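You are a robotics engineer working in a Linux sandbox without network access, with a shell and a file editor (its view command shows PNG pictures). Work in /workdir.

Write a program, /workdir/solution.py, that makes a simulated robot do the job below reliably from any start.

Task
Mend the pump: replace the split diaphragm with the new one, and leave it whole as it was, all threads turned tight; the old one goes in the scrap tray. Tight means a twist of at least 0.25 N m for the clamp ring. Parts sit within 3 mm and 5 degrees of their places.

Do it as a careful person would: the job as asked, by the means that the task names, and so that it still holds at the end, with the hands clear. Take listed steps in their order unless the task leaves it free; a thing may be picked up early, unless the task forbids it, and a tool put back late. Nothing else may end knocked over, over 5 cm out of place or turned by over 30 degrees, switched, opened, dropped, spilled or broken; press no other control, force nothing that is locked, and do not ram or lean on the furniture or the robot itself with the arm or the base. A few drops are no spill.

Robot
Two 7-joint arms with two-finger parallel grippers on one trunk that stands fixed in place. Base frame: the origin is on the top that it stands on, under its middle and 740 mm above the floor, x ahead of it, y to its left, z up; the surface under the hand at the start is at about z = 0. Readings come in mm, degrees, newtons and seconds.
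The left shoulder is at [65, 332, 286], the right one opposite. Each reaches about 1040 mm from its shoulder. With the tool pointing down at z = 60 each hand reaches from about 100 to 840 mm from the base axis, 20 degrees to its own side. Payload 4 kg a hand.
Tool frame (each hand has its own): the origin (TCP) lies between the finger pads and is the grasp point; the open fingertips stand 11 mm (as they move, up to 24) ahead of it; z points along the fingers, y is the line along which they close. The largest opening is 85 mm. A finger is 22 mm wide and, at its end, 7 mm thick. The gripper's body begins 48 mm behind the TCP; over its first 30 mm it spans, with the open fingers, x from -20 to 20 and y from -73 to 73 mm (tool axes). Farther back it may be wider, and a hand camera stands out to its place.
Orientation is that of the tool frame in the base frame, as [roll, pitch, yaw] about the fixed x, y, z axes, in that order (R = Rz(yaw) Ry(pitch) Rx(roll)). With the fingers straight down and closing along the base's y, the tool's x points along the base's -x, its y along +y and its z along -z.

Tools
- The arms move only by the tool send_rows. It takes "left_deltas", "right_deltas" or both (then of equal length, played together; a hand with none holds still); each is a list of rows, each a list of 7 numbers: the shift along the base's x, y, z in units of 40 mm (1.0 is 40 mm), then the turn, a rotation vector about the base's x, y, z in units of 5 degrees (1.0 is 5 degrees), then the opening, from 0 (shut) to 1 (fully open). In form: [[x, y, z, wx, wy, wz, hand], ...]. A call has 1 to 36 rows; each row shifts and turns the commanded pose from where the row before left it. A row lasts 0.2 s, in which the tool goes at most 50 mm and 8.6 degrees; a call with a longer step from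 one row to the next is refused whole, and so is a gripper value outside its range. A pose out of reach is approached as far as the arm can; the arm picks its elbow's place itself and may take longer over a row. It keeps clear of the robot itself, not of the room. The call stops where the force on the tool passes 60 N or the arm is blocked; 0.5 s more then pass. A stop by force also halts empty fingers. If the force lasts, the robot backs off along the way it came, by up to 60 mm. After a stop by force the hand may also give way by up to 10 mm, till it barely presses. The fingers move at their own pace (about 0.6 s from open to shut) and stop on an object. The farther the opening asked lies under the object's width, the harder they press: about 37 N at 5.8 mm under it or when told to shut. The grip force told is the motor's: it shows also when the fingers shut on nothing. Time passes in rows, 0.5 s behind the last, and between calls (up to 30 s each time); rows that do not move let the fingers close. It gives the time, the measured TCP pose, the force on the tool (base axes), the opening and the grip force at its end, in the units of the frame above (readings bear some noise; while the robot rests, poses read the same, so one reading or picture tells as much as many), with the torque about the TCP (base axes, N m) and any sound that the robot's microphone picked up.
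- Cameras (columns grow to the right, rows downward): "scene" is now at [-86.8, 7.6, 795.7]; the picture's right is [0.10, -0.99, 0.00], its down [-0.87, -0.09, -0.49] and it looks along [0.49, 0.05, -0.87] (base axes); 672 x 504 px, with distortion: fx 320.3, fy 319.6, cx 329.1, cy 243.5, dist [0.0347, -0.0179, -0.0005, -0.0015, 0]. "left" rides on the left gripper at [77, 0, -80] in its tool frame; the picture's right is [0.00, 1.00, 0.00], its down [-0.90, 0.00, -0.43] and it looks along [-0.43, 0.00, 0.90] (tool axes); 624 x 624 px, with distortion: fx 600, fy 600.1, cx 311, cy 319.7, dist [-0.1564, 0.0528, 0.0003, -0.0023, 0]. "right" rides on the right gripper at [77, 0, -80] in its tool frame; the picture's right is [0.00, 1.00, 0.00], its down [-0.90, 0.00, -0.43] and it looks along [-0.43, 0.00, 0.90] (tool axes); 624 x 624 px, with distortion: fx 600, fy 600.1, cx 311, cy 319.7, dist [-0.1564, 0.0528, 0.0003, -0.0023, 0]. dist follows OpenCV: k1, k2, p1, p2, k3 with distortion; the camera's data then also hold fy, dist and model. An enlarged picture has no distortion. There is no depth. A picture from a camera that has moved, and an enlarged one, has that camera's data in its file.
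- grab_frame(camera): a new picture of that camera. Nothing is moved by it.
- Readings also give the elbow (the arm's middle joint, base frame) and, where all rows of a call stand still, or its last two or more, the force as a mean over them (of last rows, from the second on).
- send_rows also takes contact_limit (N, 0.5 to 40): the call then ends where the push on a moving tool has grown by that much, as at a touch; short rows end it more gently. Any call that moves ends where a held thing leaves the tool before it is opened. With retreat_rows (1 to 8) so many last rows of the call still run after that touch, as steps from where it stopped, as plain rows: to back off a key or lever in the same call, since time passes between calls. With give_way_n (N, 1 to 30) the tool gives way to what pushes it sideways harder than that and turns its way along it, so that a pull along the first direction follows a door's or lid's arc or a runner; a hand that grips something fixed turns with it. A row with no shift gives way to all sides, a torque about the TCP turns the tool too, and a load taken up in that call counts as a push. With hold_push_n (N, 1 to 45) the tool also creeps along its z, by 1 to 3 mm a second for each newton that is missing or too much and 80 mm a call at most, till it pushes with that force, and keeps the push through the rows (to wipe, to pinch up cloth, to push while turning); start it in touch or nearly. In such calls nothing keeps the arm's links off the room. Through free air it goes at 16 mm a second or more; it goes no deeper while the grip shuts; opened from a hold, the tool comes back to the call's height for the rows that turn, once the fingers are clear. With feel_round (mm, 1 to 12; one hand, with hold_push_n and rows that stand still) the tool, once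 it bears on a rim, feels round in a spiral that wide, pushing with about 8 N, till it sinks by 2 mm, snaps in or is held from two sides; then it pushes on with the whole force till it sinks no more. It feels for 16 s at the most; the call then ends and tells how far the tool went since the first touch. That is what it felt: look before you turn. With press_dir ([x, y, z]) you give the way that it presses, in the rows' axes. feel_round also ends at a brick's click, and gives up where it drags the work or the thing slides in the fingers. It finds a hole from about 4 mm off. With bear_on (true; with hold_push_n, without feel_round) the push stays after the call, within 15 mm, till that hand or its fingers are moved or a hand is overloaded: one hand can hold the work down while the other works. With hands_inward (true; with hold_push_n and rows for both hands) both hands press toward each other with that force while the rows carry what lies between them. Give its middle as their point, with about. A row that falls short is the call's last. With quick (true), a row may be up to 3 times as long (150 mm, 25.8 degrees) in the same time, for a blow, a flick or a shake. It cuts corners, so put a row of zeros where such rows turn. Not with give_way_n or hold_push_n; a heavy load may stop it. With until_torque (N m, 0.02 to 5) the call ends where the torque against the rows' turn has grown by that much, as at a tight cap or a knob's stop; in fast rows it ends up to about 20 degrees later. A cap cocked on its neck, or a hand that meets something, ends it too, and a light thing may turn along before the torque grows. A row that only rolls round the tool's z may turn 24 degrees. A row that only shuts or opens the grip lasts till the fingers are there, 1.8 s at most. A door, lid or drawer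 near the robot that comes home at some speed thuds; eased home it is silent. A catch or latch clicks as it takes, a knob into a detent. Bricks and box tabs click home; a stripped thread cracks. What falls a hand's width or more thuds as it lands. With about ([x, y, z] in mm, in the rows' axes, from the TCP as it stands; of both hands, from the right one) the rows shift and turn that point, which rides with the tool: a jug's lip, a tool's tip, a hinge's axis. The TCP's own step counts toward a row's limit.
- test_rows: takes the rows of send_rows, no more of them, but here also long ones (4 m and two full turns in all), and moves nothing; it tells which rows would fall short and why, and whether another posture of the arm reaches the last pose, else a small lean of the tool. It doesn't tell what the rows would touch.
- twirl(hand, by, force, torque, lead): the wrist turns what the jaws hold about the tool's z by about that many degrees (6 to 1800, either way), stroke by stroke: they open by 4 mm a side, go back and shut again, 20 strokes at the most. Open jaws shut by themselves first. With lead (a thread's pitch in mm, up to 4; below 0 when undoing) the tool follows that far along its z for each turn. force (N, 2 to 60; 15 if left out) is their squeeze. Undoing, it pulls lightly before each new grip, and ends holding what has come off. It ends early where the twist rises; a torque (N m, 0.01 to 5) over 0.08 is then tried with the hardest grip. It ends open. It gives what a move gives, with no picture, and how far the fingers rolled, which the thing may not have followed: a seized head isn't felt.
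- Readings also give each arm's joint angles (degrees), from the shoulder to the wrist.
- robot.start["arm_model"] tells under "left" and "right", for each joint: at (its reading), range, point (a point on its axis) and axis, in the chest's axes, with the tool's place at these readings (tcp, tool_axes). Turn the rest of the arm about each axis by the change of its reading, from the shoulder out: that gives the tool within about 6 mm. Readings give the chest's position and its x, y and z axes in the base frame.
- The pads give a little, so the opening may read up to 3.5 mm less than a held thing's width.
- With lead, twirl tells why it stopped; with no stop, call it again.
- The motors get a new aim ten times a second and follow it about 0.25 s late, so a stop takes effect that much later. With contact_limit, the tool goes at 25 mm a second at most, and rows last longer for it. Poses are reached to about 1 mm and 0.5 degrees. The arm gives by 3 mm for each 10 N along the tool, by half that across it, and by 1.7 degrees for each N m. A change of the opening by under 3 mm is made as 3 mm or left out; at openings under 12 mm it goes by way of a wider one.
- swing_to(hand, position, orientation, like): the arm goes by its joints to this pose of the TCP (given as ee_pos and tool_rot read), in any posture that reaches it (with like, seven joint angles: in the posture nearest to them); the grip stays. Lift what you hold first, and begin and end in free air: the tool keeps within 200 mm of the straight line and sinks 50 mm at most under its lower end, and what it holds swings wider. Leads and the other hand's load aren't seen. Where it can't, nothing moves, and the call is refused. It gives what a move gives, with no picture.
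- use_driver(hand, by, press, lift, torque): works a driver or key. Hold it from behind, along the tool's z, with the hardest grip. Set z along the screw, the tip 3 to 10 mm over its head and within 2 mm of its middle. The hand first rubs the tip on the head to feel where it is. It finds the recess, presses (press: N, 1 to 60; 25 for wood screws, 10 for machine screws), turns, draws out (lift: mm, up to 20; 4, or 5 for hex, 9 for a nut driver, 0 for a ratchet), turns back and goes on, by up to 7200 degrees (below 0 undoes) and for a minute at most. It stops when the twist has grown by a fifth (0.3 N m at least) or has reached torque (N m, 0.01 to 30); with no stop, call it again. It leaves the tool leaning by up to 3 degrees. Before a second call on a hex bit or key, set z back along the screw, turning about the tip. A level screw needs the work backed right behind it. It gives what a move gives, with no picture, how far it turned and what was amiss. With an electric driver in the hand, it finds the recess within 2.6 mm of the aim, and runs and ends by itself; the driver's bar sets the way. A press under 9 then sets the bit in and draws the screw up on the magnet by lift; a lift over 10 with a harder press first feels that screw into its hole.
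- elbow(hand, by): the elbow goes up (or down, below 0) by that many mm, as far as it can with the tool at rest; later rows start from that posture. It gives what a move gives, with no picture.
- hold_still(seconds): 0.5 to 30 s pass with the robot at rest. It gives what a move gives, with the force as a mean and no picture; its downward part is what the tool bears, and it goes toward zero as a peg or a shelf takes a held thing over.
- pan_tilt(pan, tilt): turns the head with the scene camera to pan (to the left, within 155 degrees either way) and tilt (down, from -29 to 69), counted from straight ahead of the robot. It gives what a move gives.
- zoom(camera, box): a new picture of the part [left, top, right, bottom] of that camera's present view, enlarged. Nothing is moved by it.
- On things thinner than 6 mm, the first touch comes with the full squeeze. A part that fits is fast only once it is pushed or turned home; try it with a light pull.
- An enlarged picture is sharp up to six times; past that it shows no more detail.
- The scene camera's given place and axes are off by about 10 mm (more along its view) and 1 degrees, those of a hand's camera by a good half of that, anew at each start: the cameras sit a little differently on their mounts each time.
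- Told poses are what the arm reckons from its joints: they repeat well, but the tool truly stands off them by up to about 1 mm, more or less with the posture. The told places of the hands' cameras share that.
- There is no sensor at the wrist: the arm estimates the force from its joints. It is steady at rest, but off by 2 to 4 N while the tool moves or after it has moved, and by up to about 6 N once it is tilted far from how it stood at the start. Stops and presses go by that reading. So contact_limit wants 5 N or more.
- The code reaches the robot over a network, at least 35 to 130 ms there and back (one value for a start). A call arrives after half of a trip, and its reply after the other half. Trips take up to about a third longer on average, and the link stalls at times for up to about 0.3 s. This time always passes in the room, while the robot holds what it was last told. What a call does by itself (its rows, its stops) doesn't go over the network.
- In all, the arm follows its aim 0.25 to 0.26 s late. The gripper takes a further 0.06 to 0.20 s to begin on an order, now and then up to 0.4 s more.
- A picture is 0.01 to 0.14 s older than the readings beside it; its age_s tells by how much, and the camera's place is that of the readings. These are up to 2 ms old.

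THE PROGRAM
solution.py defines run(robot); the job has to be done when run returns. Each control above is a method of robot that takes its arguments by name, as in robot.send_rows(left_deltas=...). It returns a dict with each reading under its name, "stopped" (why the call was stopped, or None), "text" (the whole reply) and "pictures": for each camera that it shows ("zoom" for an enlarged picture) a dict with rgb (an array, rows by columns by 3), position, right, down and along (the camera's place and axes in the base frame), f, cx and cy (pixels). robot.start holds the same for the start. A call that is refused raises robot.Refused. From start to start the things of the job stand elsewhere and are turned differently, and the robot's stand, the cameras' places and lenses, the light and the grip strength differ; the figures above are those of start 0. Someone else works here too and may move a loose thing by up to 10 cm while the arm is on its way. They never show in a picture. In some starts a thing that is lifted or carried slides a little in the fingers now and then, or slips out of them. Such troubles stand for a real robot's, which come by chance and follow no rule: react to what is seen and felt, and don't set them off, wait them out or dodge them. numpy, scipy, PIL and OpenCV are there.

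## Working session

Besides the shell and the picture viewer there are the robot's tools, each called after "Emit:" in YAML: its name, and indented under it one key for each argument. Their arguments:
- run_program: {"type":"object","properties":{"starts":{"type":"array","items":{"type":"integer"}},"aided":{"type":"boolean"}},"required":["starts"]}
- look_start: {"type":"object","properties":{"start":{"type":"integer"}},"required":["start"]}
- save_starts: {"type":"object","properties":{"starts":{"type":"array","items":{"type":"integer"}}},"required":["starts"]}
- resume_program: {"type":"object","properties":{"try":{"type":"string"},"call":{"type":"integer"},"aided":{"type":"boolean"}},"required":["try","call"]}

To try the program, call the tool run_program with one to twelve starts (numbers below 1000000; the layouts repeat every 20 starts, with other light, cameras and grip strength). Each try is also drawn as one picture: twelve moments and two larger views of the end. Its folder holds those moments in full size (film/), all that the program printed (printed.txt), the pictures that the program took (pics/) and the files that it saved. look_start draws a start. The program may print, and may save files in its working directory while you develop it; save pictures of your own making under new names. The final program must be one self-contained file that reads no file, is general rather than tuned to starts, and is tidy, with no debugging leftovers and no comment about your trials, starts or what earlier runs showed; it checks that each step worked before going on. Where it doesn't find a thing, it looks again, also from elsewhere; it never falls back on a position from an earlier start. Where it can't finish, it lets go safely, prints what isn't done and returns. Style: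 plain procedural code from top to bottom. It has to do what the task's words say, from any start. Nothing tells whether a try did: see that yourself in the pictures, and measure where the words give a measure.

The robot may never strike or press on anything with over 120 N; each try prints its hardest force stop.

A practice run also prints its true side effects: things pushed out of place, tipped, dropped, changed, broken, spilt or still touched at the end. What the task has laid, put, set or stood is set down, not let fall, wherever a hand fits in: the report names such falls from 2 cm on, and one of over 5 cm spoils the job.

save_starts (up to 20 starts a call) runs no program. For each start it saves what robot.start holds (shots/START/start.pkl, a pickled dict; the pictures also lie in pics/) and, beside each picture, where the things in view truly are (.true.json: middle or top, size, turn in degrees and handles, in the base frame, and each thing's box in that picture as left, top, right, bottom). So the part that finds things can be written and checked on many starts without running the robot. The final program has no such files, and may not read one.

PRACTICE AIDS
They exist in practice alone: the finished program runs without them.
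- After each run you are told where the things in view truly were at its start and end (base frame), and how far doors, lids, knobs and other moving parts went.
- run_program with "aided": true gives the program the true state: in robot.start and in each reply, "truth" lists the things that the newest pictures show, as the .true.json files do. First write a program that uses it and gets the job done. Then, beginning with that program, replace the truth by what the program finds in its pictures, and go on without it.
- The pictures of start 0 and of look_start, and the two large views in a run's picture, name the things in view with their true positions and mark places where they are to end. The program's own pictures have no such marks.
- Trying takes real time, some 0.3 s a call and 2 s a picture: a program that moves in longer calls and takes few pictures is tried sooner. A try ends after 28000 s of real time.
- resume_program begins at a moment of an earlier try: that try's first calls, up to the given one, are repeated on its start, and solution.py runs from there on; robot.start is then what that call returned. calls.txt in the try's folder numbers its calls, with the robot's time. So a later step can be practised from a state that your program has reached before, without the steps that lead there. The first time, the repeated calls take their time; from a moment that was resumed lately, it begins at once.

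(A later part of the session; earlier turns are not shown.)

```bash
cd /workdir; cat src/f_job.py
```

```text
# ---------------------------------------------------------------- finding a part

def spin_error(name):
    """How far the part is turned from the way it sat in the pump."""
    period = PARTS[name]['period']
    return wrap(spin_of(parts[name]['turn']) - world['spins'][name], period) if period else 0


def seated(name):
    part = parts[name]
    return (distance(part['foot'], world['pump']) < 3 and abs(part['foot'][2] - PARTS[name]['seat']) < 2.5
            and tilt_of(part['turn']) < 4)


def tipped(name):
    """Whether the part leans too far for its usual grip; a diaphragm's stem allows for more."""
    return tilt_of(parts[name]['turn']) > (35 if name in (OLD, NEW) else 12)


def times_failed(pose):
    """How often a grip has failed with the fingers about there."""
    return sum(np.linalg.norm(pose[:3] - failed[:3]) < 20 and abs(wrap(pose[3] - failed[3], 180)) < 10 for failed in arm['failed_grips'])


def easiest(robot, poses, opening, skip=(), cost=lambda pose: 0, back=60, least_room=0):
    """Of the poses that the arm gets to, also drawn back, the one with room and the least strain, or None."""
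    poses = [pose for pose in poses if reachable(pose) and reachable(drawn_back(pose, back))]
    if not poses:
        return None
    swept = poses + [drawn_back(pose, 30) for pose in poses]
    room, room_from_things = (hand_room(swept, opening, [*skip, *own]).reshape(2, -1).min(0) for own in ([], [SELF]))
    strain = [abs(pose[4]) / 3 + abs(pose[3] - bearing(pose)) / 100 + cost(pose) + 30 * times_failed(pose) for pose in poses]
    ranked = [poses[k] for k in np.argsort(strain + np.maximum(12 - room, 0)) if room_from_things[k] >= least_room]
    return next((pose for pose in ranked[:20] if find_route(robot, pose) is not None), None)


def finger_depth(lean):
    """How far the fingers reach under the TCP."""
    return 23 * np.cos(np.radians(lean)) + 11 * abs(np.sin(np.radians(lean)))


def grip_size(name):
    """The part's width between the pads and the opening to pass round it; a tipped part is taken by its rim."""
    shape = PARTS[name]
    return (2 * shape['radius'], 2 * shape['radius'] + 18) if tipped(name) else (shape['width'], shape['opening'])


def upright_grip(robot, name):
    """The best pose in which to take a standing part, or None."""
    part, shape = parts[name], PARTS[name]
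    pinch = part['foot'] + part['turn'].apply([0, 0, shape['hold'] - 15])
    spin = spin_of(part['turn'])
    headings = bearing(pinch) + wrap(spin + np.arange(0, 360, 15) - bearing(pinch))
    poses = [drawn_back(np.r_[pinch + [0, 0, abs(lean) / 15], heading, lean], 15)
             for lean in (0, 10, -10, 20, -20, 30, -30, 40, -40) for heading in headings]

    def cost(pose):
        if name == RING and on_pump(RING):
            return abs(pose[3] - bearing(pose) + STROKE) / 20
        at_pump = wrap(pose[3] + world['spins'].get(name, spin) - spin - bearing(world['pump']))
        barbs_hidden = name == HEAD and abs(wrap(pose[3] - spin + 90, 180)) > 5
        return 1.5 * barbs_hidden + (abs(at_pump) / 100 + 5 * (abs(at_pump) > 135) if shape['period'] else 0)

    return easiest(robot, poses, shape['opening'], [name], cost, least_room=-25)


def askew(name, pose):
    """Whether the fingers would close on a tipped part other than across its axis."""
    axis = parts[name]['turn'].apply([0, 0, 1])
    return tipped(name) and abs(axis[:2] @ unit(pose[3] + 90)) > 0.2


def tipped_grip(robot, name):
    """The pose in which to take a tipped part so that leaning the hand rights it best, or None.

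    A part that is hemmed in is pinched askew, just to bring it into the open.
    """
    part = parts[name]
    axis = part['turn'].apply([0, 0, 1])
    floor = max(BORE_RIM if on_pump(name) else 0, points_of(name, part['foot'], part['turn'])[:, 2].min())
    poses = []
    for way in angle_of(axis) + np.arange(0, 360, 15):
        for lean in np.arange(LEANS[1] + 8, LEANS[0], -8):
            pose = np.r_[part['foot'], bearing(part['foot']) + wrap(way - bearing(part['foot'])), lean]
            pose[:3] += axis * (PARTS[name]['height'] / 2.5 if askew(name, pose) else PARTS[name]['rim'])
            pose = drawn_back(pose, 13)
            pose[2] = max(pose[2], floor + 3 + finger_depth(lean))
            poses.append(pose)

    def cost(pose):
        if askew(name, pose):
            return 75
        lean = wrap(pose[4] - np.degrees(np.arctan2(axis[:2] @ unit(pose[3]), axis[2])))
        return max(abs(lean - np.clip(lean, *LEANS)), 15) / 2 + 10 * (pose[4] > LEANS[1])

    return easiest(robot, poses, grip_size(name)[1], [name], cost, least_room=-25)


def view_pose(robot, place, height, twist=None):
    """A pose that looks down on the place from about that height, leaning if the arm can't get over it; or None."""
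    place, shoulder = np.r_[place, 0][:3], SHOULDERS[arm['side']][:2]
    span = np.clip(distance(place, shoulder), 235, np.sqrt(695 ** 2 - (height + WRIST_LENGTH - SHOULDERS['left'][2]) ** 2))
    spot = shoulder + span * unit(bearing(place))
    heading = arm['aim'][3] if twist is None else bearing(place) + twist
    ways = bearing(place) + np.arange(-135, 136, 15)
    poses = [np.r_[spot, height + higher, way, 0] for higher in (0, 40, 80, 120) for way in ways]
    poses += [drawn_back(np.r_[place, way, lean], height - place[2]) for lean in (20, -20, 35, -35) for way in ways]

    def cost(pose):
        sight = tool_turn(pose).inv().apply(place - pose[:3]) - HAND_CAMERA
        off_centre = np.degrees(np.arccos(sight @ HAND_CAMERA_ALONG / np.linalg.norm(sight)))
        return max(pose[2] - height, 0) / 10 + abs(pose[3] - heading) / (100 if twist is None else 10) + 2 * max(off_centre - 14, 0)

    return easiest(robot, poses, arm['opening'], cost=cost, back=0)


def look_from(robot, pose):
    """The view from the pose; None if the hand can't get there or loses its load on the way."""
    if pose is not None and not arm['held'] and abs(reading('joint angles')[2]) > 55:
        untwist_arm(robot)
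    return look(robot) if pose is not None and travel(robot, pose) else None


def believable(name, found):
    """Whether the fit of a standing part is good enough to go by."""
    if found is None:
        return False
    if PARTS[name]['marks']:
        in_place = found['foot'][2] > 50 and distance(found['foot'], world['pump']) < 2
        least = 0 if name == BLOCK and found['marks'] > 0.9 else 0.2 if in_place or name == BLOCK else 0.45
        return found['marks'] > 0.7 and found['outline'] >= least
    return found['outline'] > (0.5 if name == TRAY else 0.65 if found['foot'][2] > 50 or name == OLD else 0.85)


def look_closely(robot, name):
    """Go over where the part is thought to be and measure it. Returns whether it is there."""
    for _ in range(4):
        part = parts[name]
        pose = None if name == TRAY else upright_grip(robot, name)
        view = pose is not None and hand_room(drawn_back(pose, 55), 85)[0] > 0 and look_from(robot, drawn_back(pose, 55))
        view = view or look_from(robot, view_pose(robot, part['foot'], part['foot'][2] + 140))
        if not view:
            return False
        if name == OLD and on_pump(OLD):
            stem = circle(3, DIAPHRAGM['seat'] + DIAPHRAGM['height'], *world['pump'])
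            if sample(view, view['masks'][OLD] & (view['light'] > -0.6), stem).mean() > 0.8:
                part['foot'] = np.r_[world['pump'], DIAPHRAGM['seat']]
                if len(arm['failed_grips']) > 1:  # it may lie askew in the bore's mouth
                    look_from_all_sides(robot, name)
                return True
        found = fit_upright(name, view, part['foot'], spin_of(part['turn']))
        if believable(name, found):
            parts[name] = dict(found, view=view)
            if distance(found['foot'], part['foot']) < (25 if name == TRAY else 10):
                break
            continue
        feet = [foot for foot, _ in part_candidates(view, name) if not claimed(foot, name)]
        nearest = min(feet, key=lambda foot: distance(foot, part['foot']), default=None)
        if nearest is None or distance(nearest, part['foot']) < 20 or (found and on_pump(name)):
            return (bool(found) or on_pump(name)) and name != TRAY and look_from_all_sides(robot, name)
        parts[name] = dict(foot=nearest, turn=part['turn'])
    return 'view' in parts[name]


def look_from_all_sides(robot, name):
    """Measure a part that does not stand as expected. Returns whether it is there."""
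    middle = middle_of(name, parts[name]['foot'], parts[name]['turn'])
    twists = np.array([120, 0, -120]) * (1 if arm['aim'][3] > bearing(arm['aim']) else -1)
    views = [view for view in (look_from(robot, view_pose(robot, middle, middle[2] + 110, twist)) for twist in twists) if view]
    found = fit_any_way(name, views, middle)
    if not found or found['outline'] < 0.62 or (found['marks'] < 0.7 and claimed(found['foot'], name)):
        return False
    parts[name] = dict(found, view=views[-1])
    return True


def claimed(foot, name):
    """Whether another part of much the same colour is known to be there."""
    other = parts.get({OLD: BLOCK, BLOCK: OLD}.get(name))
    return bool(other) and not other.get('lost') and np.linalg.norm(other['foot'] - foot) < 25


def guesses(robot, name, last):
    """Feet where the part may be: where it was last, then what wider and wider looks turn up."""
    centre = last['foot']
    if not last.get('lost'):
        yield centre
    spots = np.unique(np.round(world['bench'][world['margins'] > 30] / 170), axis=0) * 170
    spots = spots[(distance(spots, SHOULDERS[arm['side']]) < 800) & (distance(spots, world['pump']) < 600) & (spots[:, 0] > 100)]
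    pump_top = np.vstack([circle(radius, BORE_RIM + 4, *world['pump']) for radius in (8, 17, 25)])
    tried = []

    def times_tried(foot):
        return sum(distance(foot, other) < 25 for other in tried)

    for count, spot in enumerate([centre] + sorted(spots, key=lambda spot: distance(spot, centre))):
        for _ in range(4):
            views = [look_from(robot, view_pose(robot, spot, 250)), look_around(robot) if count in (1, 4) else None]
            feet = [foot for view in views if view for foot, _ in part_candidates(view, name) if not claimed(foot, name)]
            if name != TRAY and views[0] and sample(views[0], views[0]['masks'][name], pump_top).mean() > 0.15:
                feet.append(np.r_[world['pump'], PARTS[name]['seat']])
            feet = [foot for foot in feet if times_tried(foot) < 2]
            if not feet:
                break
            tried.append(min(feet, key=lambda foot: (times_tried(foot), distance(foot, centre))))
            yield tried[-1]


def locate(robot, name):
    """Find the part and measure it from close by."""
    if not arm['held'] and arm['opening'] < 85:
        set_opening(robot, 85)
    last = parts.get(name, dict(foot=np.r_[world['pump'], 0], turn=about_z(0), lost=True))
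    for foot in guesses(robot, name, last):
        parts[name] = dict(foot=foot, turn=about_z(spin_of(last['turn'])))
        if look_closely(robot, name):
            return
        parts[name] = dict(last, lost=True)
    raise GiveUp(f'the {name} was not found')


# ---------------------------------------------------------------- taking, carrying and setting down

def close_on(robot, width, leeway=0):
    """Shut the fingers; returns whether they hold something of that width, give or take that share."""
    set_opening(robot, width * (1 - leeway) - 18)
    arm['gap'] = float(reading('finger_gap'))
    return abs(arm['gap'] - width) < 4.5 + width * leeway


def draw_back(robot, opening):
    set_opening(robot, opening)
    arm['held'] = None
    follow(robot, [drawn_back(arm['aim'], 55)], step=25)


def grasp(robot, name):
    """Close the fingers on the part that was just located. Returns whether they hold it."""
    pose = tipped_grip(robot, name) if tipped(name) else upright_grip(robot, name)
    if pose is None:
        raise GiveUp(f'the {name} is out of reach')
    width, arm['opening'] = grip_size(name)
    if np.linalg.norm(drawn_back(pose, 55) - arm['aim']) > 15 and not travel(robot, drawn_back(pose, 55)):
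        arm['failed_grips'].append(pose)
        return False
    follow(robot, [drawn_back(pose, 45)] * 2)
    leeway = 0.7 if askew(name, pose) else 0.18 if name in (OLD, NEW) else 0
    if follow(robot, [pose], step=5, contact_limit=10) or not close_on(robot, width, leeway):
        arm['failed_grips'].append(pose)
        draw_back(robot, grip_size(name)[1])
        return False
    arm['held'] = name
    note_load(parts[name]['foot'], parts[name]['turn'])
    arm['load_foot'][1] = 0
    if not askew(name, pose):  # the pads square the part up
        axis = arm['load_turn'].apply([0, 0, 1])
        arm['load_turn'] = Rotation.from_rotvec(np.cross(axis, axis * [1, 0, 1])) * arm['load_turn']
    return True


def lift(robot):
    """Raise the load gently until it is clear of what it stood on or in. Returns whether it is held."""
    name = arm['held']
    by = PARTS[name]['entry'] + 8 - load_pose()[0][2] if on_pump(name) else 20
    stuck = follow(robot, [raised(arm['aim'], max(by, 10))], step=5, contact_limit=20)
    if still_held() and stuck:
        lower(robot, by)
        draw_back(robot, arm['gap'] + 16)
    return arm['held'] is not None


def pick_up(robot, name):
    world['last seated'] = None
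    if not grasp(robot, name):
        return False
    if name == RING and on_pump(RING):
        unscrew(robot)
    grip = arm['aim']
    if not (still_held() and lift(robot)):
        arm['failed_grips'].append(grip)
    return arm['held'] is not None


def lower(robot, by):
    """Go down slowly, by that much at most. Returns whether the load touched something."""
    return bool(follow(robot, [raised(arm['aim'], -by)], step=2, contact_limit=6)) and still_held()


def upright_lean():
    """The hand's lean at which its load stands upright."""
    axis = arm['load_turn'].apply([0, 0, 1])
    return np.degrees(np.arctan2(-axis[0], -axis[2]))


def resting_pose(place, level, heading, lean):
    """The hand's pose that has the load's middle over the place and its lowest point at the level."""
    name, turn = arm['held'], tool_turn([0, 0, 0, heading, lean])
    depth = -turn.apply(points_of(name, arm['load_foot'], arm['load_turn']))[:, 2].min()
    middle = turn.apply(middle_of(name, arm['load_foot'], arm['load_turn']))
    return np.r_[place[:2] - middle[:2], level + depth, heading, lean]


def check_load(robot):
    """Measure how the load sits in the fingers. Returns whether that is known well."""
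    name = arm['held']
    foot, turn = load_pose()
    seen = evidence(look(robot), name, middle_of(name, foot, turn))
    if not seen:
        return False
    if PARTS[name] is DIAPHRAGM:
        closing = measured_turn().apply([0, 1, 0])
        seen['squash'] = np.eye(3) - np.outer(closing, closing) * (1 - min(1, arm['gap'] / DIAPHRAGM['width']))
    as_taken, slid = (fit_part(name, [seen], foot, turn, firmness) for firmness in (3, 0.1))
    found = slid if goodness(slid) > goodness(as_taken) + 0.2 else as_taken
    note_load(found['foot'], found['turn'])
    return found['outline'] > 0.6 or found['marks'] > 0.55


def set_down(robot, pose, level):
    """Set the load down at the pose, by touch. Returns whether it was set down there."""
    name = arm['held']
    lowest = level + finger_depth(pose[4]) - 3
    pose = np.r_[pose[:2], max(pose[2], lowest), pose[3:]]
    if not travel(robot, raised(pose, 20)):
        return False
    if not lower(robot, pose[2] - lowest + 28) or arm['aim'][2] > pose[2] + 12:
        follow(robot, [raised(pose, 40)])
        still_held()
        return False
    foot, turn = load_pose()
    parts[name] = dict(foot=np.r_[middle_of(name, foot, turn)[:2], level], turn=about_z(spin_of(turn)))
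    draw_back(robot, arm['gap'] + 20)
    return True


def free_spots():
    """Bare places on the bench, best first: near the pump, with room round them, easy to reach."""
    spots = world['bench']
    spans = distance(spots, SHOULDERS[arm['side']])
    cramped = (2 * np.maximum(80 - room_at(spots), 0) + np.maximum(150 - room_at(spots + [0, 0, 300]), 0)
               + np.maximum(70 - world['margins'], 0) + np.maximum(abs(spans - 460) - 160, 0))
    chosen = []
    for spot in spots[np.argsort(distance(spots, world['pump']) + 4 * cramped)[:1200]]:
        if all(distance(spot, other) > 60 for other in chosen):
            chosen.append(spot)
    return chosen[:14]


def set_aside(robot):
    """Stand the load on a free place of the bench, as upright as the hand can lean.

    A tipped part is best laid across the arm's direction, where it can be taken from either end again.
    """
    name = arm['held']
    twist = arm['aim'][3] - bearing(arm['aim'])
    lean = np.clip(upright_lean(), *LEANS)
    plans = [(lean * share, range(-135, 136, 15)) for share in (1, 0.7, 0.4, 0)]
    if tipped(name):
        plans.insert(0, (lean, (-105, -90, -75, -60, 60, 75, 90, 105)))
    for lean, ways in plans:
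        for spot in free_spots():
            poses = [resting_pose(spot, 0, bearing(spot) + way, lean) for way in ways]
            pose = easiest(robot, poses, arm['gap'] + 20, cost=lambda pose: abs(pose[3] - bearing(pose) - twist) / 80)
            if pose is not None and (set_down(robot, pose, 0) or not arm['held']):
                return
    raise GiveUp(f'there is no free place for the {name}')


def lay_in_tray(robot):
    """Lay the load on the tray's floor. Returns whether it was laid there."""
    locate(robot, TRAY)
    if not arm['held']:
        return False
    tray = parts[TRAY]
    places = [tray['foot'] + tray['turn'].apply([x, y, 0]) for x in (0, -25, 25) for y in (0, -12, 12)]
    poses = [resting_pose(place, TRAY_FLOOR, bearing(place) + way, upright_lean() + lean)
             for place in places for way in range(-135, 136, 45) for lean in (0, 8, -8, 16, -16, 24, -24, -32, -40)]
    pose = easiest(robot, poses, DIAPHRAGM['opening'], [TRAY],
                   lambda pose: distance(pose, tray['foot']) / 20 + abs(pose[3] - arm['aim'][3]) / 80)
    if pose is None:
        raise GiveUp(f'the {TRAY} is out of reach')
    return set_down(robot, pose, TRAY_FLOOR)


def lower_into_pump(robot):
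    """Let the load down into its seat, feeling for it nearby if it catches. Returns whether it let go."""
    name = arm['held']
    shape = PARTS[name]

    def over(height, offset=(0, 0)):
        heading = bearing(world['pump'])
        if shape['period']:
            spin = spin_of(tool_turn([0, 0, 0, 0, upright_lean()]) * arm['load_turn'])
            headings = heading + wrap(world['spins'][name] + np.arange(0, 360, shape['period']) - spin - heading)
            heading = next(way for way in headings if abs(way - heading) <= MOST_TWIST)
        return resting_pose(world['pump'] + offset, height, heading, upright_lean())

    if tipped(name) or abs(upright_lean()) > 12 or not reachable(over(shape['seat'])):
        return False
    if not travel(robot, over(shape['entry'] + 14)):
        return not arm['held']
    if not check_load(robot) or abs(upright_lean()) > 12:
        return False
    height = shape['entry'] + 4
    for offset in [np.zeros(2)] + [radius * unit(way) for radius in (1, 2) for way in range(0, 360, 60)]:
        follow(robot, [over(max(height, load_pose()[0][2]), offset), over(height, offset)], step=8)
        touched = still_held() and lower(robot, height - shape['seat'] + 5)
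        if not arm['held']:
            return True
        foot, turn = load_pose()
        if touched and foot[2] < shape['seat'] + 3:
            parts[name] = dict(foot=np.r_[world['pump'], shape['seat']], turn=about_z(spin_of(turn)))
            draw_back(robot, shape['opening'])
            return True
        height = foot[2] + 3
        follow(robot, [raised(arm['aim'], 3)])
    follow(robot, [over(shape['entry'] + 14)], step=5)
    return not still_held()


# ---------------------------------------------------------------- the clamp ring's thread

def turn_ring(robot, by, turn_step=8, **options):
    """Turn the hand about the pump's axis, following the thread's lead."""
    return follow(robot, [arm['aim'] + [0, 0, by / 360 * THREAD_PITCH, by, 0]], turn_step=turn_step, **options)


def regrip_ring(robot, twist):
    """Open, turn the hand back to that twist, and take the ring again."""
    set_opening(robot, PARTS[RING]['opening'])
    follow(robot, [np.r_[world['pump'], arm['aim'][2], bearing(world['pump']) + twist, 0]])
    if not close_on(robot, PARTS[RING]['width']):
        raise GiveUp(f'the {RING} was not between the fingers')


def unscrew(robot):
    """Turn the held ring, stroke by stroke, until a light pull lifts it."""
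    for _ in range(14):
        low = arm['aim']
        if not follow(robot, [raised(low, 6)], step=1.5, contact_limit=8) or not still_held():
            return
        follow(robot, [low])
        if low[3] > bearing(world['pump']):
            regrip_ring(robot, -STROKE)
        turn_ring(robot, bearing(world['pump']) + STROKE - arm['aim'][3])
    raise GiveUp(f'the {RING} does not come off')


def feel_twist(robot, bias):
    """Turn on by small steps, reading the twist at rest. Returns the twist that the ring stood.

    A weak grip slips over the ring's facets before the twist gets high; then its peaks count.
    """
    twists = []
    while len(twists) < 24:
        turn_ring(robot, -2)
        twists.append(reading('moment')[2] - bias)
        if len(twists) > 2 and min(twists[-2:]) > 2.8 * TIGHT_TORQUE:
            return min(twists[-2:])
        if len(twists) > 3 and max(twists) < TIGHT_TORQUE:
            break
    return np.convolve(twists, np.ones(3) / 3, 'valid').max()


def screw_on(robot):
    """Run the ring down its thread and tighten it. Returns whether it came tight at the thread's end."""
    hold = PARTS[RING]['hold']
    arm['opening'] = PARTS[RING]['opening']
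    start = np.r_[world['pump'], parts[RING]['foot'][2] + hold, bearing(world['pump']) + STROKE, 0]
    if not travel(robot, np.r_[start[:2], 180, start[3:]]) or follow(robot, [start], step=5, contact_limit=10):
        raise GiveUp(f'the fingers did not get round the {RING}')
    regrip_ring(robot, STROKE)
    end = bearing(world['pump']) - STROKE
    idle_twists = [0]
    for _ in range(30):
        if arm['aim'][3] < end + 2:
            regrip_ring(robot, STROKE)
        to_go = (arm['aim'][2] - hold - RING_TIGHT_FOOT) / THREAD_PITCH * 360
        if to_go > 200:
            stopped = turn_ring(robot, -min(arm['aim'][3] - end, to_go - 190), until_torque=0.4)
        else:
            stopped = turn_ring(robot, end - arm['aim'][3], turn_step=3, until_torque=0.3)
        if not stopped and reading('moment')[2] < TIGHT_TORQUE:
            idle_twists.append(reading('moment')[2])
            continue
        if arm['aim'][3] < end + 50:
            regrip_ring(robot, STROKE)
        world['twist'] = feel_twist(robot, np.median(idle_twists))
        tight = world['twist'] > 1.5 * TIGHT_TORQUE
        if tight or to_go < -720:
            break
    else:
        tight = False
    parts[RING]['foot'][2] = max(arm['aim'][2] - hold, RING_TIGHT_FOOT) if to_go > 400 else RING_TIGHT_FOOT
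    draw_back(robot, 85)
    return tight and to_go < 400


def straighten_head(robot):
    """Turn the head back by its top, where it stands out of the loose ring, if it has been dragged round.

    Returns whether the head is seated.
    """
    for _ in range(3):
        locate(robot, HEAD)
        error = spin_error(HEAD)
        if abs(error) < 2 or not seated(HEAD):
            break
        arm['opening'] = PARTS[HEAD]['opening']
        pose = np.r_[world['pump'], parts[RING]['foot'][2] + PARTS[RING]['height'] + 24, arm['aim'][3], 0]
        if not follow(robot, [pose], step=5, contact_limit=10) and close_on(robot, PARTS[HEAD]['width']):
            follow(robot, [pose - [0, 0, 0, error, 0]], turn_step=3)
        draw_back(robot, 85)
    return seated(HEAD)


# ---------------------------------------------------------------- the job

def take_off(robot, name):
    """Take the part off the pump and stand it on the bench."""
    for _ in range(TRIES):
        locate(robot, name)
        if PARTS[name]['period'] and name not in world['spins']:
            spin = spin_of(parts[name]['turn'])
            world['spins'][name] = spin - wrap(spin - world['yaw'], PARTS[name]['period'] / 2)
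        if not on_pump(name):
            return
        if pick_up(robot, name):
            set_aside(robot)
    raise GiveUp(f'the {name} could not be taken off')


def in_tray(name):
    part = parts[name]
    around = circle(25, TRAY_FLOOR + 4, *middle_of(name, part['foot'], part['turn'])[:2])
    return not on_pump(name) and sample(part['view'], part['view']['masks'][TRAY], around).mean() > 0.7


def scrap(robot):
    """Take the split diaphragm out and lay it in the tray."""
    laid = False
    for attempt in range(TRIES):
        locate(robot, OLD)
        if in_tray(OLD) and (laid or attempt > TRIES / 2):
            return
        laid = pick_up(robot, OLD) and abs(upright_lean()) < 35 and lay_in_tray(robot)
        if arm['held']:
            set_aside(robot)
    raise GiveUp(f'the {OLD} could not be laid in the tray')


def put_in(robot, name):
    """Seat the part in the pump, turned as the one that came out was.

    After a mishap, what belongs under it is checked again first.
    """
    for _ in range(TRIES):
        locate(robot, name)
        if seated(name) and abs(spin_error(name)) < 3.5:
            world['last seated'] = name
            return
        if name in UNDER and world['last seated'] != UNDER[name] and not on_pump(name) and not tipped(name):
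            put_in(robot, UNDER[name])
            locate(robot, name)
        if pick_up(robot, name) and not lower_into_pump(robot):
            set_aside(robot)
    raise GiveUp(f'the {name} could not be seated')


def tighten(robot):
    """Screw the ring down; if it or the head does not end as it should, set both on afresh."""
    for attempt in range(3):
        if attempt or not on_pump(RING):
            take_off(robot, RING)
            put_in(robot, RING)
        tight = straighten_head(robot) and screw_on(robot)
        locate(robot, RING)
        locate(robot, HEAD)
        if tight and on_pump(RING) and seated(HEAD) and abs(spin_error(HEAD)) < 4:
            return
    raise GiveUp(f'the {RING} did not come tight with the {HEAD} in its place')


def clear_off(robot):
    """Set down what is still held, open the fingers and raise the hand."""
    if arm['held'] and still_held() and not lower(robot, 3):
        set_aside(robot)
    draw_back(robot, max(arm['opening'], float(reading('finger_gap')) + 10))
    follow(robot, [np.r_[arm['aim'][:2], max(arm['aim'][2], 240), arm['aim'][3:]]])


def with_either_arm(robot, step, *arguments):
    """Do the step; if it fails, measure the pump afresh and try again, with the other arm where that reaches."""
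    for _ in range(2):
        try:
            return step(robot, *arguments)
        except GiveUp as trouble:
            print(f'Trying again: {trouble}.')
        clear_off(robot)
        set_opening(robot, 85)
        if distance(world['pump'], SHOULDERS[other_side(arm['side'])]) < 660:
            swap_arms(robot)
        if not measure_pump(robot):
            swap_arms(robot)
            if not measure_pump(robot):
                raise GiveUp('the pump could not be measured again')
    return step(robot, *arguments)


def run(robot):
    steps = [('find the pump', get_ready, ())]
    steps += [(f'take off the {name}', with_either_arm, (take_off, name)) for name in (RING, HEAD, BLOCK)]
    steps += [(f'lay the {OLD} in the {TRAY}', with_either_arm, (scrap,))]
    steps += [(f'put in the {name}', with_either_arm, (put_in, name)) for name in (NEW, BLOCK, HEAD, RING)]
    steps += [(f'tighten the {RING}', with_either_arm, (tighten,))]
    for store in (arm, world, parts):
        store.clear()
    world.update({'spins': {}, 'last seated': None})
    for number, (_, step, arguments) in enumerate(steps):
        try:
            step(robot, *arguments)
        except (GiveUp, robot.Refused) as trouble:
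            print(f'Stopped: {trouble}. Not done:', '; '.join(entry[0] for entry in steps[number:]) + '.')
            break
    else:
        print(f"The pump is mended; the {RING} was tightened with {world['twist']:.2f} N m.")
    if arm:
        try:
            clear_off(robot)
        except (GiveUp, robot.Refused) as trouble:
            print(f'The hand is not clear: {trouble}.')
```

```bash
cd /workdir; cut -c1-170 runs/044_start1002/calls.txt | sed -n 205,330p
```

```text
205 326.9 s send_rows
206 327.1 s test_rows
207 328.7 s send_rows
208 328.9 s grab_frame
209 330.4 s send_rows
210 333.5 s send_rows
211 334.8 s send_rows
212 336.0 s send_rows
213 337.5 s send_rows
214 337.7 s test_rows
215 337.9 s test_rows
216 339.5 s send_rows
217 339.6 s grab_frame
218 340.1 s test_rows
219 341.2 s send_rows
220 343.6 s send_rows
221 345.1 s send_rows
222 346.7 s send_rows
223 346.8 s test_rows
224 348.5 s send_rows
225 348.6 s grab_frame
226 350.1 s send_rows
227 353.1 s send_rows
228 354.6 s send_rows
229 355.8 s send_rows
230 357.2 s send_rows
231 357.4 s test_rows
232 357.6 s test_rows
233 359.4 s send_rows
234 359.5 s grab_frame
235 360.0 s test_rows
236 361.1 s send_rows
237 363.6 s send_rows
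238 365.0 s send_rows
239 366.7 s send_rows
240 366.8 s test_rows
241 368.5 s send_rows
242 368.6 s grab_frame
243 370.1 s send_rows
244 373.2 s send_rows
245 374.8 s send_rows
246 376.0 s send_rows
247 377.5 s send_rows
248 377.7 s test_rows
249 377.8 s test_rows
250 379.5 s send_rows
251 379.6 s grab_frame
252 380.1 s test_rows
253 381.1 s send_rows
254 383.6 s send_rows
255 385.0 s send_rows
256 386.7 s send_rows
257 386.8 s test_rows
258 388.5 s send_rows
259 388.6 s grab_frame
260 390.1 s send_rows
261 393.2 s send_rows
262 394.5 s send_rows
263 395.7 s send_rows
264 396.9 s send_rows
265 397.2 s test_rows
266 397.3 s test_rows
267 398.9 s send_rows
268 399.1 s grab_frame
269 399.6 s test_rows
270 400.6 s send_rows
271 403.1 s send_rows
272 404.6 s send_rows
273 406.2 s send_rows
274 406.3 s test_rows
275 408.0 s send_rows
276 408.1 s grab_frame
277 409.7 s send_rows
278 412.8 s send_rows
279 414.2 s send_rows
280 415.5 s send_rows
281 416.9 s send_rows
282 417.1 s test_rows
283 417.3 s test_rows
284 418.9 s send_rows
285 419.1 s grab_frame
286 419.5 s test_rows
287 419.7 s test_rows
288 423.9 s send_rows
289 424.1 s grab_frame
290 424.4 s test_rows
291 425.4 s send_rows
292 427.9 s send_rows
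293 429.3 s send_rows
294 430.8 s send_rows
295 430.9 s test_rows
296 435.1 s send_rows
297 435.3 s grab_frame
298 436.7 s send_rows
299 443.1 s send_rows
300 444.6 s send_rows
301 445.8 s send_rows
302 447.3 s send_rows
303 447.5 s test_rows
304 447.6 s test_rows
305 452.3 s send_rows
306 452.5 s grab_frame
307 452.9 s test_rows
308 453.0 s test_rows
309 458.3 s send_rows
310 458.4 s grab_frame
311 458.8 s test_rows
312 463.1 s send_rows
313 466.1 s send_rows
314 467.2 s send_rows
315 468.0 s send_rows
316 469.5 s send_rows
317 476.1 s send_rows
318 477.6 s send_rows
319 484.4 s send_rows
320 485.8 s send_rows
321 492.5 s send_rows
322 493.9 s send_rows
323 500.8 s send_rows
324 502.2 s send_rows
325 508.9 s send_rows
326 510.1 s send_rows
327 517.0 s send_rows
328 518.4 s send_rows
329 525.0 s send_rows
330 526.3 s send_rows
```

Emit:
run_program:
  starts: [1012,1013,1014,1015,1016,1017,1018,1019,1020,1021,1022,1023]

```text
start 1012: the program ran to its end; ended at 467 s after 286 calls; force stops 0; side effects: none; picture: runs/045_start1012/film.png
truly, at the start (base frame, mm): new diaphragm middle [216.0, -127.0, 10.0], turned 44.0 degrees; pump head middle [220.0, 0.0, 123.0], turned -90.0 degrees; clamp ring middle [220.0, 0.0, 101.0], turned -90.0 degrees; scrap tray inside top [250.0, 270.0, 4.0], turned -90.0 degrees; pump leaflet middle [494.0, -37.0, 133.0], turned -93.0 degrees; scrap tray middle [250.0, 270.0, 13.0], turned -90.0 degrees
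truly, at the end (base frame, mm): pump head middle [220.0, 0.0, 123.0], turned -90.0 degrees; clamp ring middle [220.0, 0.0, 101.0], turned -32.0 degrees; split diaphragm middle [249.0, 270.0, 14.0], turned -77.0 degrees; scrap tray inside top [250.0, 270.0, 4.0], turned -90.0 degrees; pump leaflet middle [494.0, -37.0, 133.0], turned -93.0 degrees; scrap tray middle [250.0, 270.0, 13.0], turned -90.0 degrees
The pump is mended; the clamp ring was tightened with 0.83 N m.

start 1013: the program ran to its end; ended at 483 s after 312 calls; force stops 0; side effects: none; picture: runs/045_start1013/film.png
truly, at the start (base frame, mm): new diaphragm middle [370.0, -355.0, 10.0], turned 75.0 degrees; pump head middle [368.0, -198.0, 123.0], turned -45.0 degrees; clamp ring middle [368.0, -198.0, 101.0], turned -45.0 degrees; scrap tray inside top [198.0, 14.0, 4.0], turned -45.0 degrees; pump leaflet middle [534.0, -135.0, 133.0], turned -45.0 degrees
truly, at the end (base frame, mm): pump head middle [368.0, -198.0, 123.0], turned -45.0 degrees; clamp ring middle [368.0, -198.0, 101.0], turned 62.0 degrees; split diaphragm middle [199.0, 15.0, 14.0], turned -6.0 degrees; scrap tray inside top [198.0, 14.0, 4.0], turned -45.0 degrees; pump leaflet middle [534.0, -135.0, 133.0], turned -45.0 degrees; scrap tray middle [198.0, 14.0, 13.0], turned -45.0 degrees
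The pump is mended; the clamp ring was tightened with 0.81 N m.

start 1014: the program ran to its end; ended at 513 s after 311 calls; force stops 0; side effects: pump diaphragm split was dropped, not set down; picture: runs/045_start1014/film.png
truly, at the start (base frame, mm): new diaphragm middle [350.0, -284.0, 10.0], turned 42.0 degrees; pump head middle [270.0, -150.0, 123.0], turned -90.0 degrees; clamp ring middle [270.0, -150.0, 101.0], turned -90.0 degrees; scrap tray inside top [300.0, 120.0, 4.0], turned -90.0 degrees; pump leaflet middle [530.0, -26.0, 133.0], turned -96.0 degrees; scrap tray middle [300.0, 120.0, 13.0], turned -90.0 degrees
truly, at the end (base frame, mm): pump head middle [270.0, -150.0, 123.0], turned -90.0 degrees; clamp ring middle [270.0, -150.0, 101.0], turned 20.0 degrees; split diaphragm middle [300.0, 124.0, 14.0], turned -27.0 degrees; scrap tray inside top [300.0, 120.0, 4.0], turned -90.0 degrees; pump leaflet middle [530.0, -26.0, 133.0], turned -96.0 degrees; scrap tray middle [300.0, 120.0, 13.0], turned -90.0 degrees; fuse block middle [325.0, 688.0, 9.0], turned -90.0 degrees
The pump is mended; the clamp ring was tightened with 0.86 N m.

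start 1015: the program ran to its end; ended at 446 s after 276 calls; force stops 0; side effects: none; picture: runs/045_start1015/film.png
truly, at the start (base frame, mm): new diaphragm middle [266.0, -322.0, 10.0], turned 105.0 degrees; pump head middle [368.0, -269.0, 123.0], turned -45.0 degrees; clamp ring middle [368.0, -269.0, 101.0], turned -45.0 degrees; scrap tray inside top [198.0, -57.0, 4.0], turned -45.0 degrees; pump leaflet middle [535.0, -168.0, 133.0], turned -58.0 degrees
truly, at the end (base frame, mm): pump head middle [368.0, -269.0, 123.0], turned -45.0 degrees; clamp ring middle [368.0, -269.0, 101.0], turned 67.0 degrees; split diaphragm middle [200.0, -56.0, 14.0], turned -41.0 degrees; scrap tray inside top [198.0, -57.0, 4.0], turned -45.0 degrees; pump leaflet middle [535.0, -168.0, 133.0], turned -58.0 degrees; scrap tray middle [198.0, -57.0, 13.0], turned -45.0 degrees
The pump is mended; the clamp ring was tightened with 0.88 N m.

start 1016: the program ran to its end; ended at 440 s after 273 calls; force stops 0; side effects: none; picture: runs/045_start1016/film.png
truly, at the start (base frame, mm): new diaphragm middle [430.0, -425.0, 10.0], turned -30.0 degrees; pump head middle [438.0, -269.0, 123.0], turned -45.0 degrees; clamp ring middle [438.0, -269.0, 101.0], turned -45.0 degrees; scrap tray inside top [269.0, -57.0, 4.0], turned -45.0 degrees; pump leaflet middle [574.0, -53.0, 133.0], turned -43.0 degrees
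truly, at the end (base frame, mm): pump head middle [438.0, -269.0, 123.0], turned -45.0 degrees; clamp ring middle [438.0, -269.0, 101.0], turned 63.0 degrees; split diaphragm middle [270.0, -56.0, 14.0], turned -5.0 degrees; scrap tray inside top [269.0, -57.0, 4.0], turned -45.0 degrees; pump leaflet middle [574.0, -53.0, 133.0], turned -43.0 degrees; scrap tray middle [269.0, -57.0, 13.0], turned -45.0 degrees
The pump is mended; the clamp ring was tightened with 0.70 N m.

start 1017: the program ran to its end; ended at 437 s after 272 calls; force stops 0; side effects: none; picture: runs/045_start1017/film.png
truly, at the start (base frame, mm): new diaphragm middle [274.0, -25.0, 10.0], turned 134.0 degrees; pump head middle [270.0, -150.0, 123.0], turned -90.0 degrees; clamp ring middle [270.0, -150.0, 101.0], turned -90.0 degrees; scrap tray inside top [300.0, 120.0, 4.0], turned -90.0 degrees; pump leaflet middle [544.0, -43.0, 133.0], turned -89.0 degrees; scrap tray middle [300.0, 120.0, 13.0], turned -90.0 degrees
truly, at the end (base frame, mm): pump head middle [270.0, -150.0, 123.0], turned -90.0 degrees; clamp ring middle [270.0, -150.0, 101.0], turned 4.0 degrees; split diaphragm middle [301.0, 120.0, 14.0], turned -72.0 degrees; scrap tray inside top [300.0, 120.0, 4.0], turned -90.0 degrees; pump leaflet middle [544.0, -43.0, 133.0], turned -89.0 degrees; scrap tray middle [300.0, 120.0, 13.0], turned -90.0 degrees
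The pump is mended; the clamp ring was tightened with 0.83 N m.

start 1018: the program ran to its end; ended at 458 s after 280 calls; force stops 0; side effects: none; picture: runs/045_start1018/film.png
truly, at the start (base frame, mm): new diaphragm middle [421.0, -221.0, 10.0], turned 50.0 degrees; pump head middle [332.0, -163.0, 123.0], turned -45.0 degrees; clamp ring middle [332.0, -163.0, 101.0], turned -45.0 degrees; scrap tray inside top [163.0, 49.0, 4.0], turned -45.0 degrees; pump leaflet middle [552.0, -65.0, 133.0], turned -49.0 degrees
truly, at the end (base frame, mm): new diaphragm middle [333.0, -163.0, 98.0], turned 67.0 degrees; pump head middle [332.0, -163.0, 123.0], turned -45.0 degrees; clamp ring middle [332.0, -163.0, 101.0], turned 73.0 degrees; split diaphragm middle [164.0, 49.0, 14.0], turned -45.0 degrees; scrap tray inside top [163.0, 49.0, 4.0], turned -45.0 degrees; pump leaflet middle [552.0, -65.0, 133.0], turned -49.0 degrees; scrap tray middle [163.0, 49.0, 13.0], turned -45.0 degrees
The pump is mended; the clamp ring was tightened with 0.82 N m.

start 1019: the program ran to its end; ended at 478 s after 280 calls; force stops 0; side effects: none; picture: runs/045_start1019/film.png
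truly, at the start (base frame, mm): new diaphragm middle [336.0, -155.0, 10.0], turned -42.0 degrees; pump head middle [220.0, -100.0, 123.0], turned -90.0 degrees; clamp ring middle [220.0, -100.0, 101.0], turned -90.0 degrees; scrap tray inside top [250.0, 170.0, 4.0], turned -90.0 degrees; pump leaflet middle [500.0, 18.0, 133.0], turned -92.0 degrees
truly, at the end (base frame, mm): new diaphragm middle [219.0, -99.0, 98.0], turned -23.0 degrees; pump head middle [220.0, -100.0, 123.0], turned -90.0 degrees; clamp ring middle [220.0, -100.0, 101.0], turned -25.0 degrees; split diaphragm middle [250.0, 171.0, 14.0], turned -80.0 degrees; scrap tray inside top [250.0, 170.0, 4.0], turned -90.0 degrees; pump leaflet middle [500.0, 18.0, 133.0], turned -92.0 degrees; scrap tray middle [250.0, 170.0, 13.0], turned -90.0 degrees; fuse block middle [275.0, 738.0, 9.0], turned -90.0 degrees
The pump is mended; the clamp ring was tightened with 0.91 N m.

start 1020: the program ran to its end; ended at 475 s after 278 calls; force stops 0; side effects: none; picture: runs/045_start1020/film.png
truly, at the start (base frame, mm): new diaphragm middle [320.0, -156.0, 10.0], turned -177.0 degrees; pump head middle [320.0, 100.0, 123.0], turned -90.0 degrees; clamp ring middle [320.0, 100.0, 101.0], turned -90.0 degrees; scrap tray inside top [350.0, 370.0, 4.0], turned -90.0 degrees; pump leaflet middle [517.0, 11.0, 133.0], turned -106.0 degrees; scrap tray middle [350.0, 370.0, 13.0], turned -90.0 degrees
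truly, at the end (base frame, mm): pump head middle [320.0, 100.0, 123.0], turned -90.0 degrees; clamp ring middle [320.0, 100.0, 101.0], turned 27.0 degrees; split diaphragm middle [350.0, 369.0, 14.0], turned -37.0 degrees; scrap tray inside top [350.0, 370.0, 4.0], turned -90.0 degrees; pump leaflet middle [517.0, 11.0, 133.0], turned -106.0 degrees; scrap tray middle [350.0, 370.0, 13.0], turned -90.0 degrees
The pump is mended; the clamp ring was tightened with 0.76 N m.

start 1021: the program ran to its end; ended at 523 s after 356 calls; force stops 0; side effects: none; picture: runs/045_start1021/film.png
truly, at the start (base frame, mm): new diaphragm middle [537.0, -424.0, 10.0], turned 16.0 degrees; pump head middle [403.0, -233.0, 123.0], turned -45.0 degrees; clamp ring middle [403.0, -233.0, 101.0], turned -45.0 degrees; scrap tray inside top [233.0, -21.0, 4.0], turned -45.0 degrees; pump leaflet middle [500.0, -30.0, 133.0], turned -40.0 degrees; scrap tray middle [233.0, -21.0, 13.0], turned -45.0 degrees
truly, at the end (base frame, mm): pump head middle [403.0, -234.0, 123.0], turned -45.0 degrees; clamp ring middle [403.0, -233.0, 101.0], turned 68.0 degrees; split diaphragm middle [234.0, -21.0, 14.0], turned 2.0 degrees; scrap tray inside top [233.0, -21.0, 4.0], turned -45.0 degrees; pump leaflet middle [500.0, -30.0, 133.0], turned -40.0 degrees; scrap tray middle [233.0, -21.0, 13.0], turned -45.0 degrees
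The pump is mended; the clamp ring was tightened with 0.79 N m.

start 1022: the program ran to its end; ended at 455 s after 270 calls; force stops 0; side effects: none; picture: runs/045_start1022/film.png
truly, at the start (base frame, mm): new diaphragm middle [488.0, -369.0, 10.0], turned -27.0 degrees; pump head middle [332.0, -233.0, 123.0], turned -45.0 degrees; clamp ring middle [332.0, -233.0, 101.0], turned -45.0 degrees; scrap tray inside top [163.0, -21.0, 4.0], turned -45.0 degrees; pump leaflet middle [558.0, -123.0, 133.0], turned -43.0 degrees
truly, at the end (base frame, mm): pump head middle [332.0, -234.0, 123.0], turned -45.0 degrees; clamp ring middle [332.0, -233.0, 101.0], turned 76.0 degrees; split diaphragm middle [163.0, -21.0, 14.0], turned -32.0 degrees; scrap tray inside top [163.0, -21.0, 4.0], turned -45.0 degrees; pump leaflet middle [558.0, -123.0, 133.0], turned -43.0 degrees; scrap tray middle [163.0, -21.0, 13.0], turned -45.0 degrees
The pump is mended; the clamp ring was tightened with 0.70 N m.

start 1023: the program ran to its end; ended at 450 s after 281 calls; force stops 0; side effects: none; picture: runs/045_start1023/film.png
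truly, at the start (base frame, mm): new diaphragm middle [142.0, -170.0, 10.0], turned 120.0 degrees; pump head middle [270.0, -150.0, 123.0], turned -90.0 degrees; clamp ring middle [270.0, -150.0, 101.0], turned -90.0 degrees; scrap tray inside top [300.0, 120.0, 4.0], turned -90.0 degrees; pump leaflet middle [500.0, -229.0, 133.0], turned -98.0 degrees; scrap tray middle [300.0, 120.0, 13.0], turned -90.0 degrees
truly, at the end (base frame, mm): pump head middle [269.0, -150.0, 123.0], turned -90.0 degrees; clamp ring middle [270.0, -150.0, 101.0], turned -7.0 degrees; split diaphragm middle [299.0, 120.0, 14.0], turned -66.0 degrees; scrap tray inside top [300.0, 120.0, 4.0], turned -90.0 degrees; pump leaflet middle [500.0, -229.0, 133.0], turned -98.0 degrees; scrap tray middle [300.0, 120.0, 13.0], turned -90.0 degrees
The pump is mended; the clamp ring was tightened with 0.81 N m.
```

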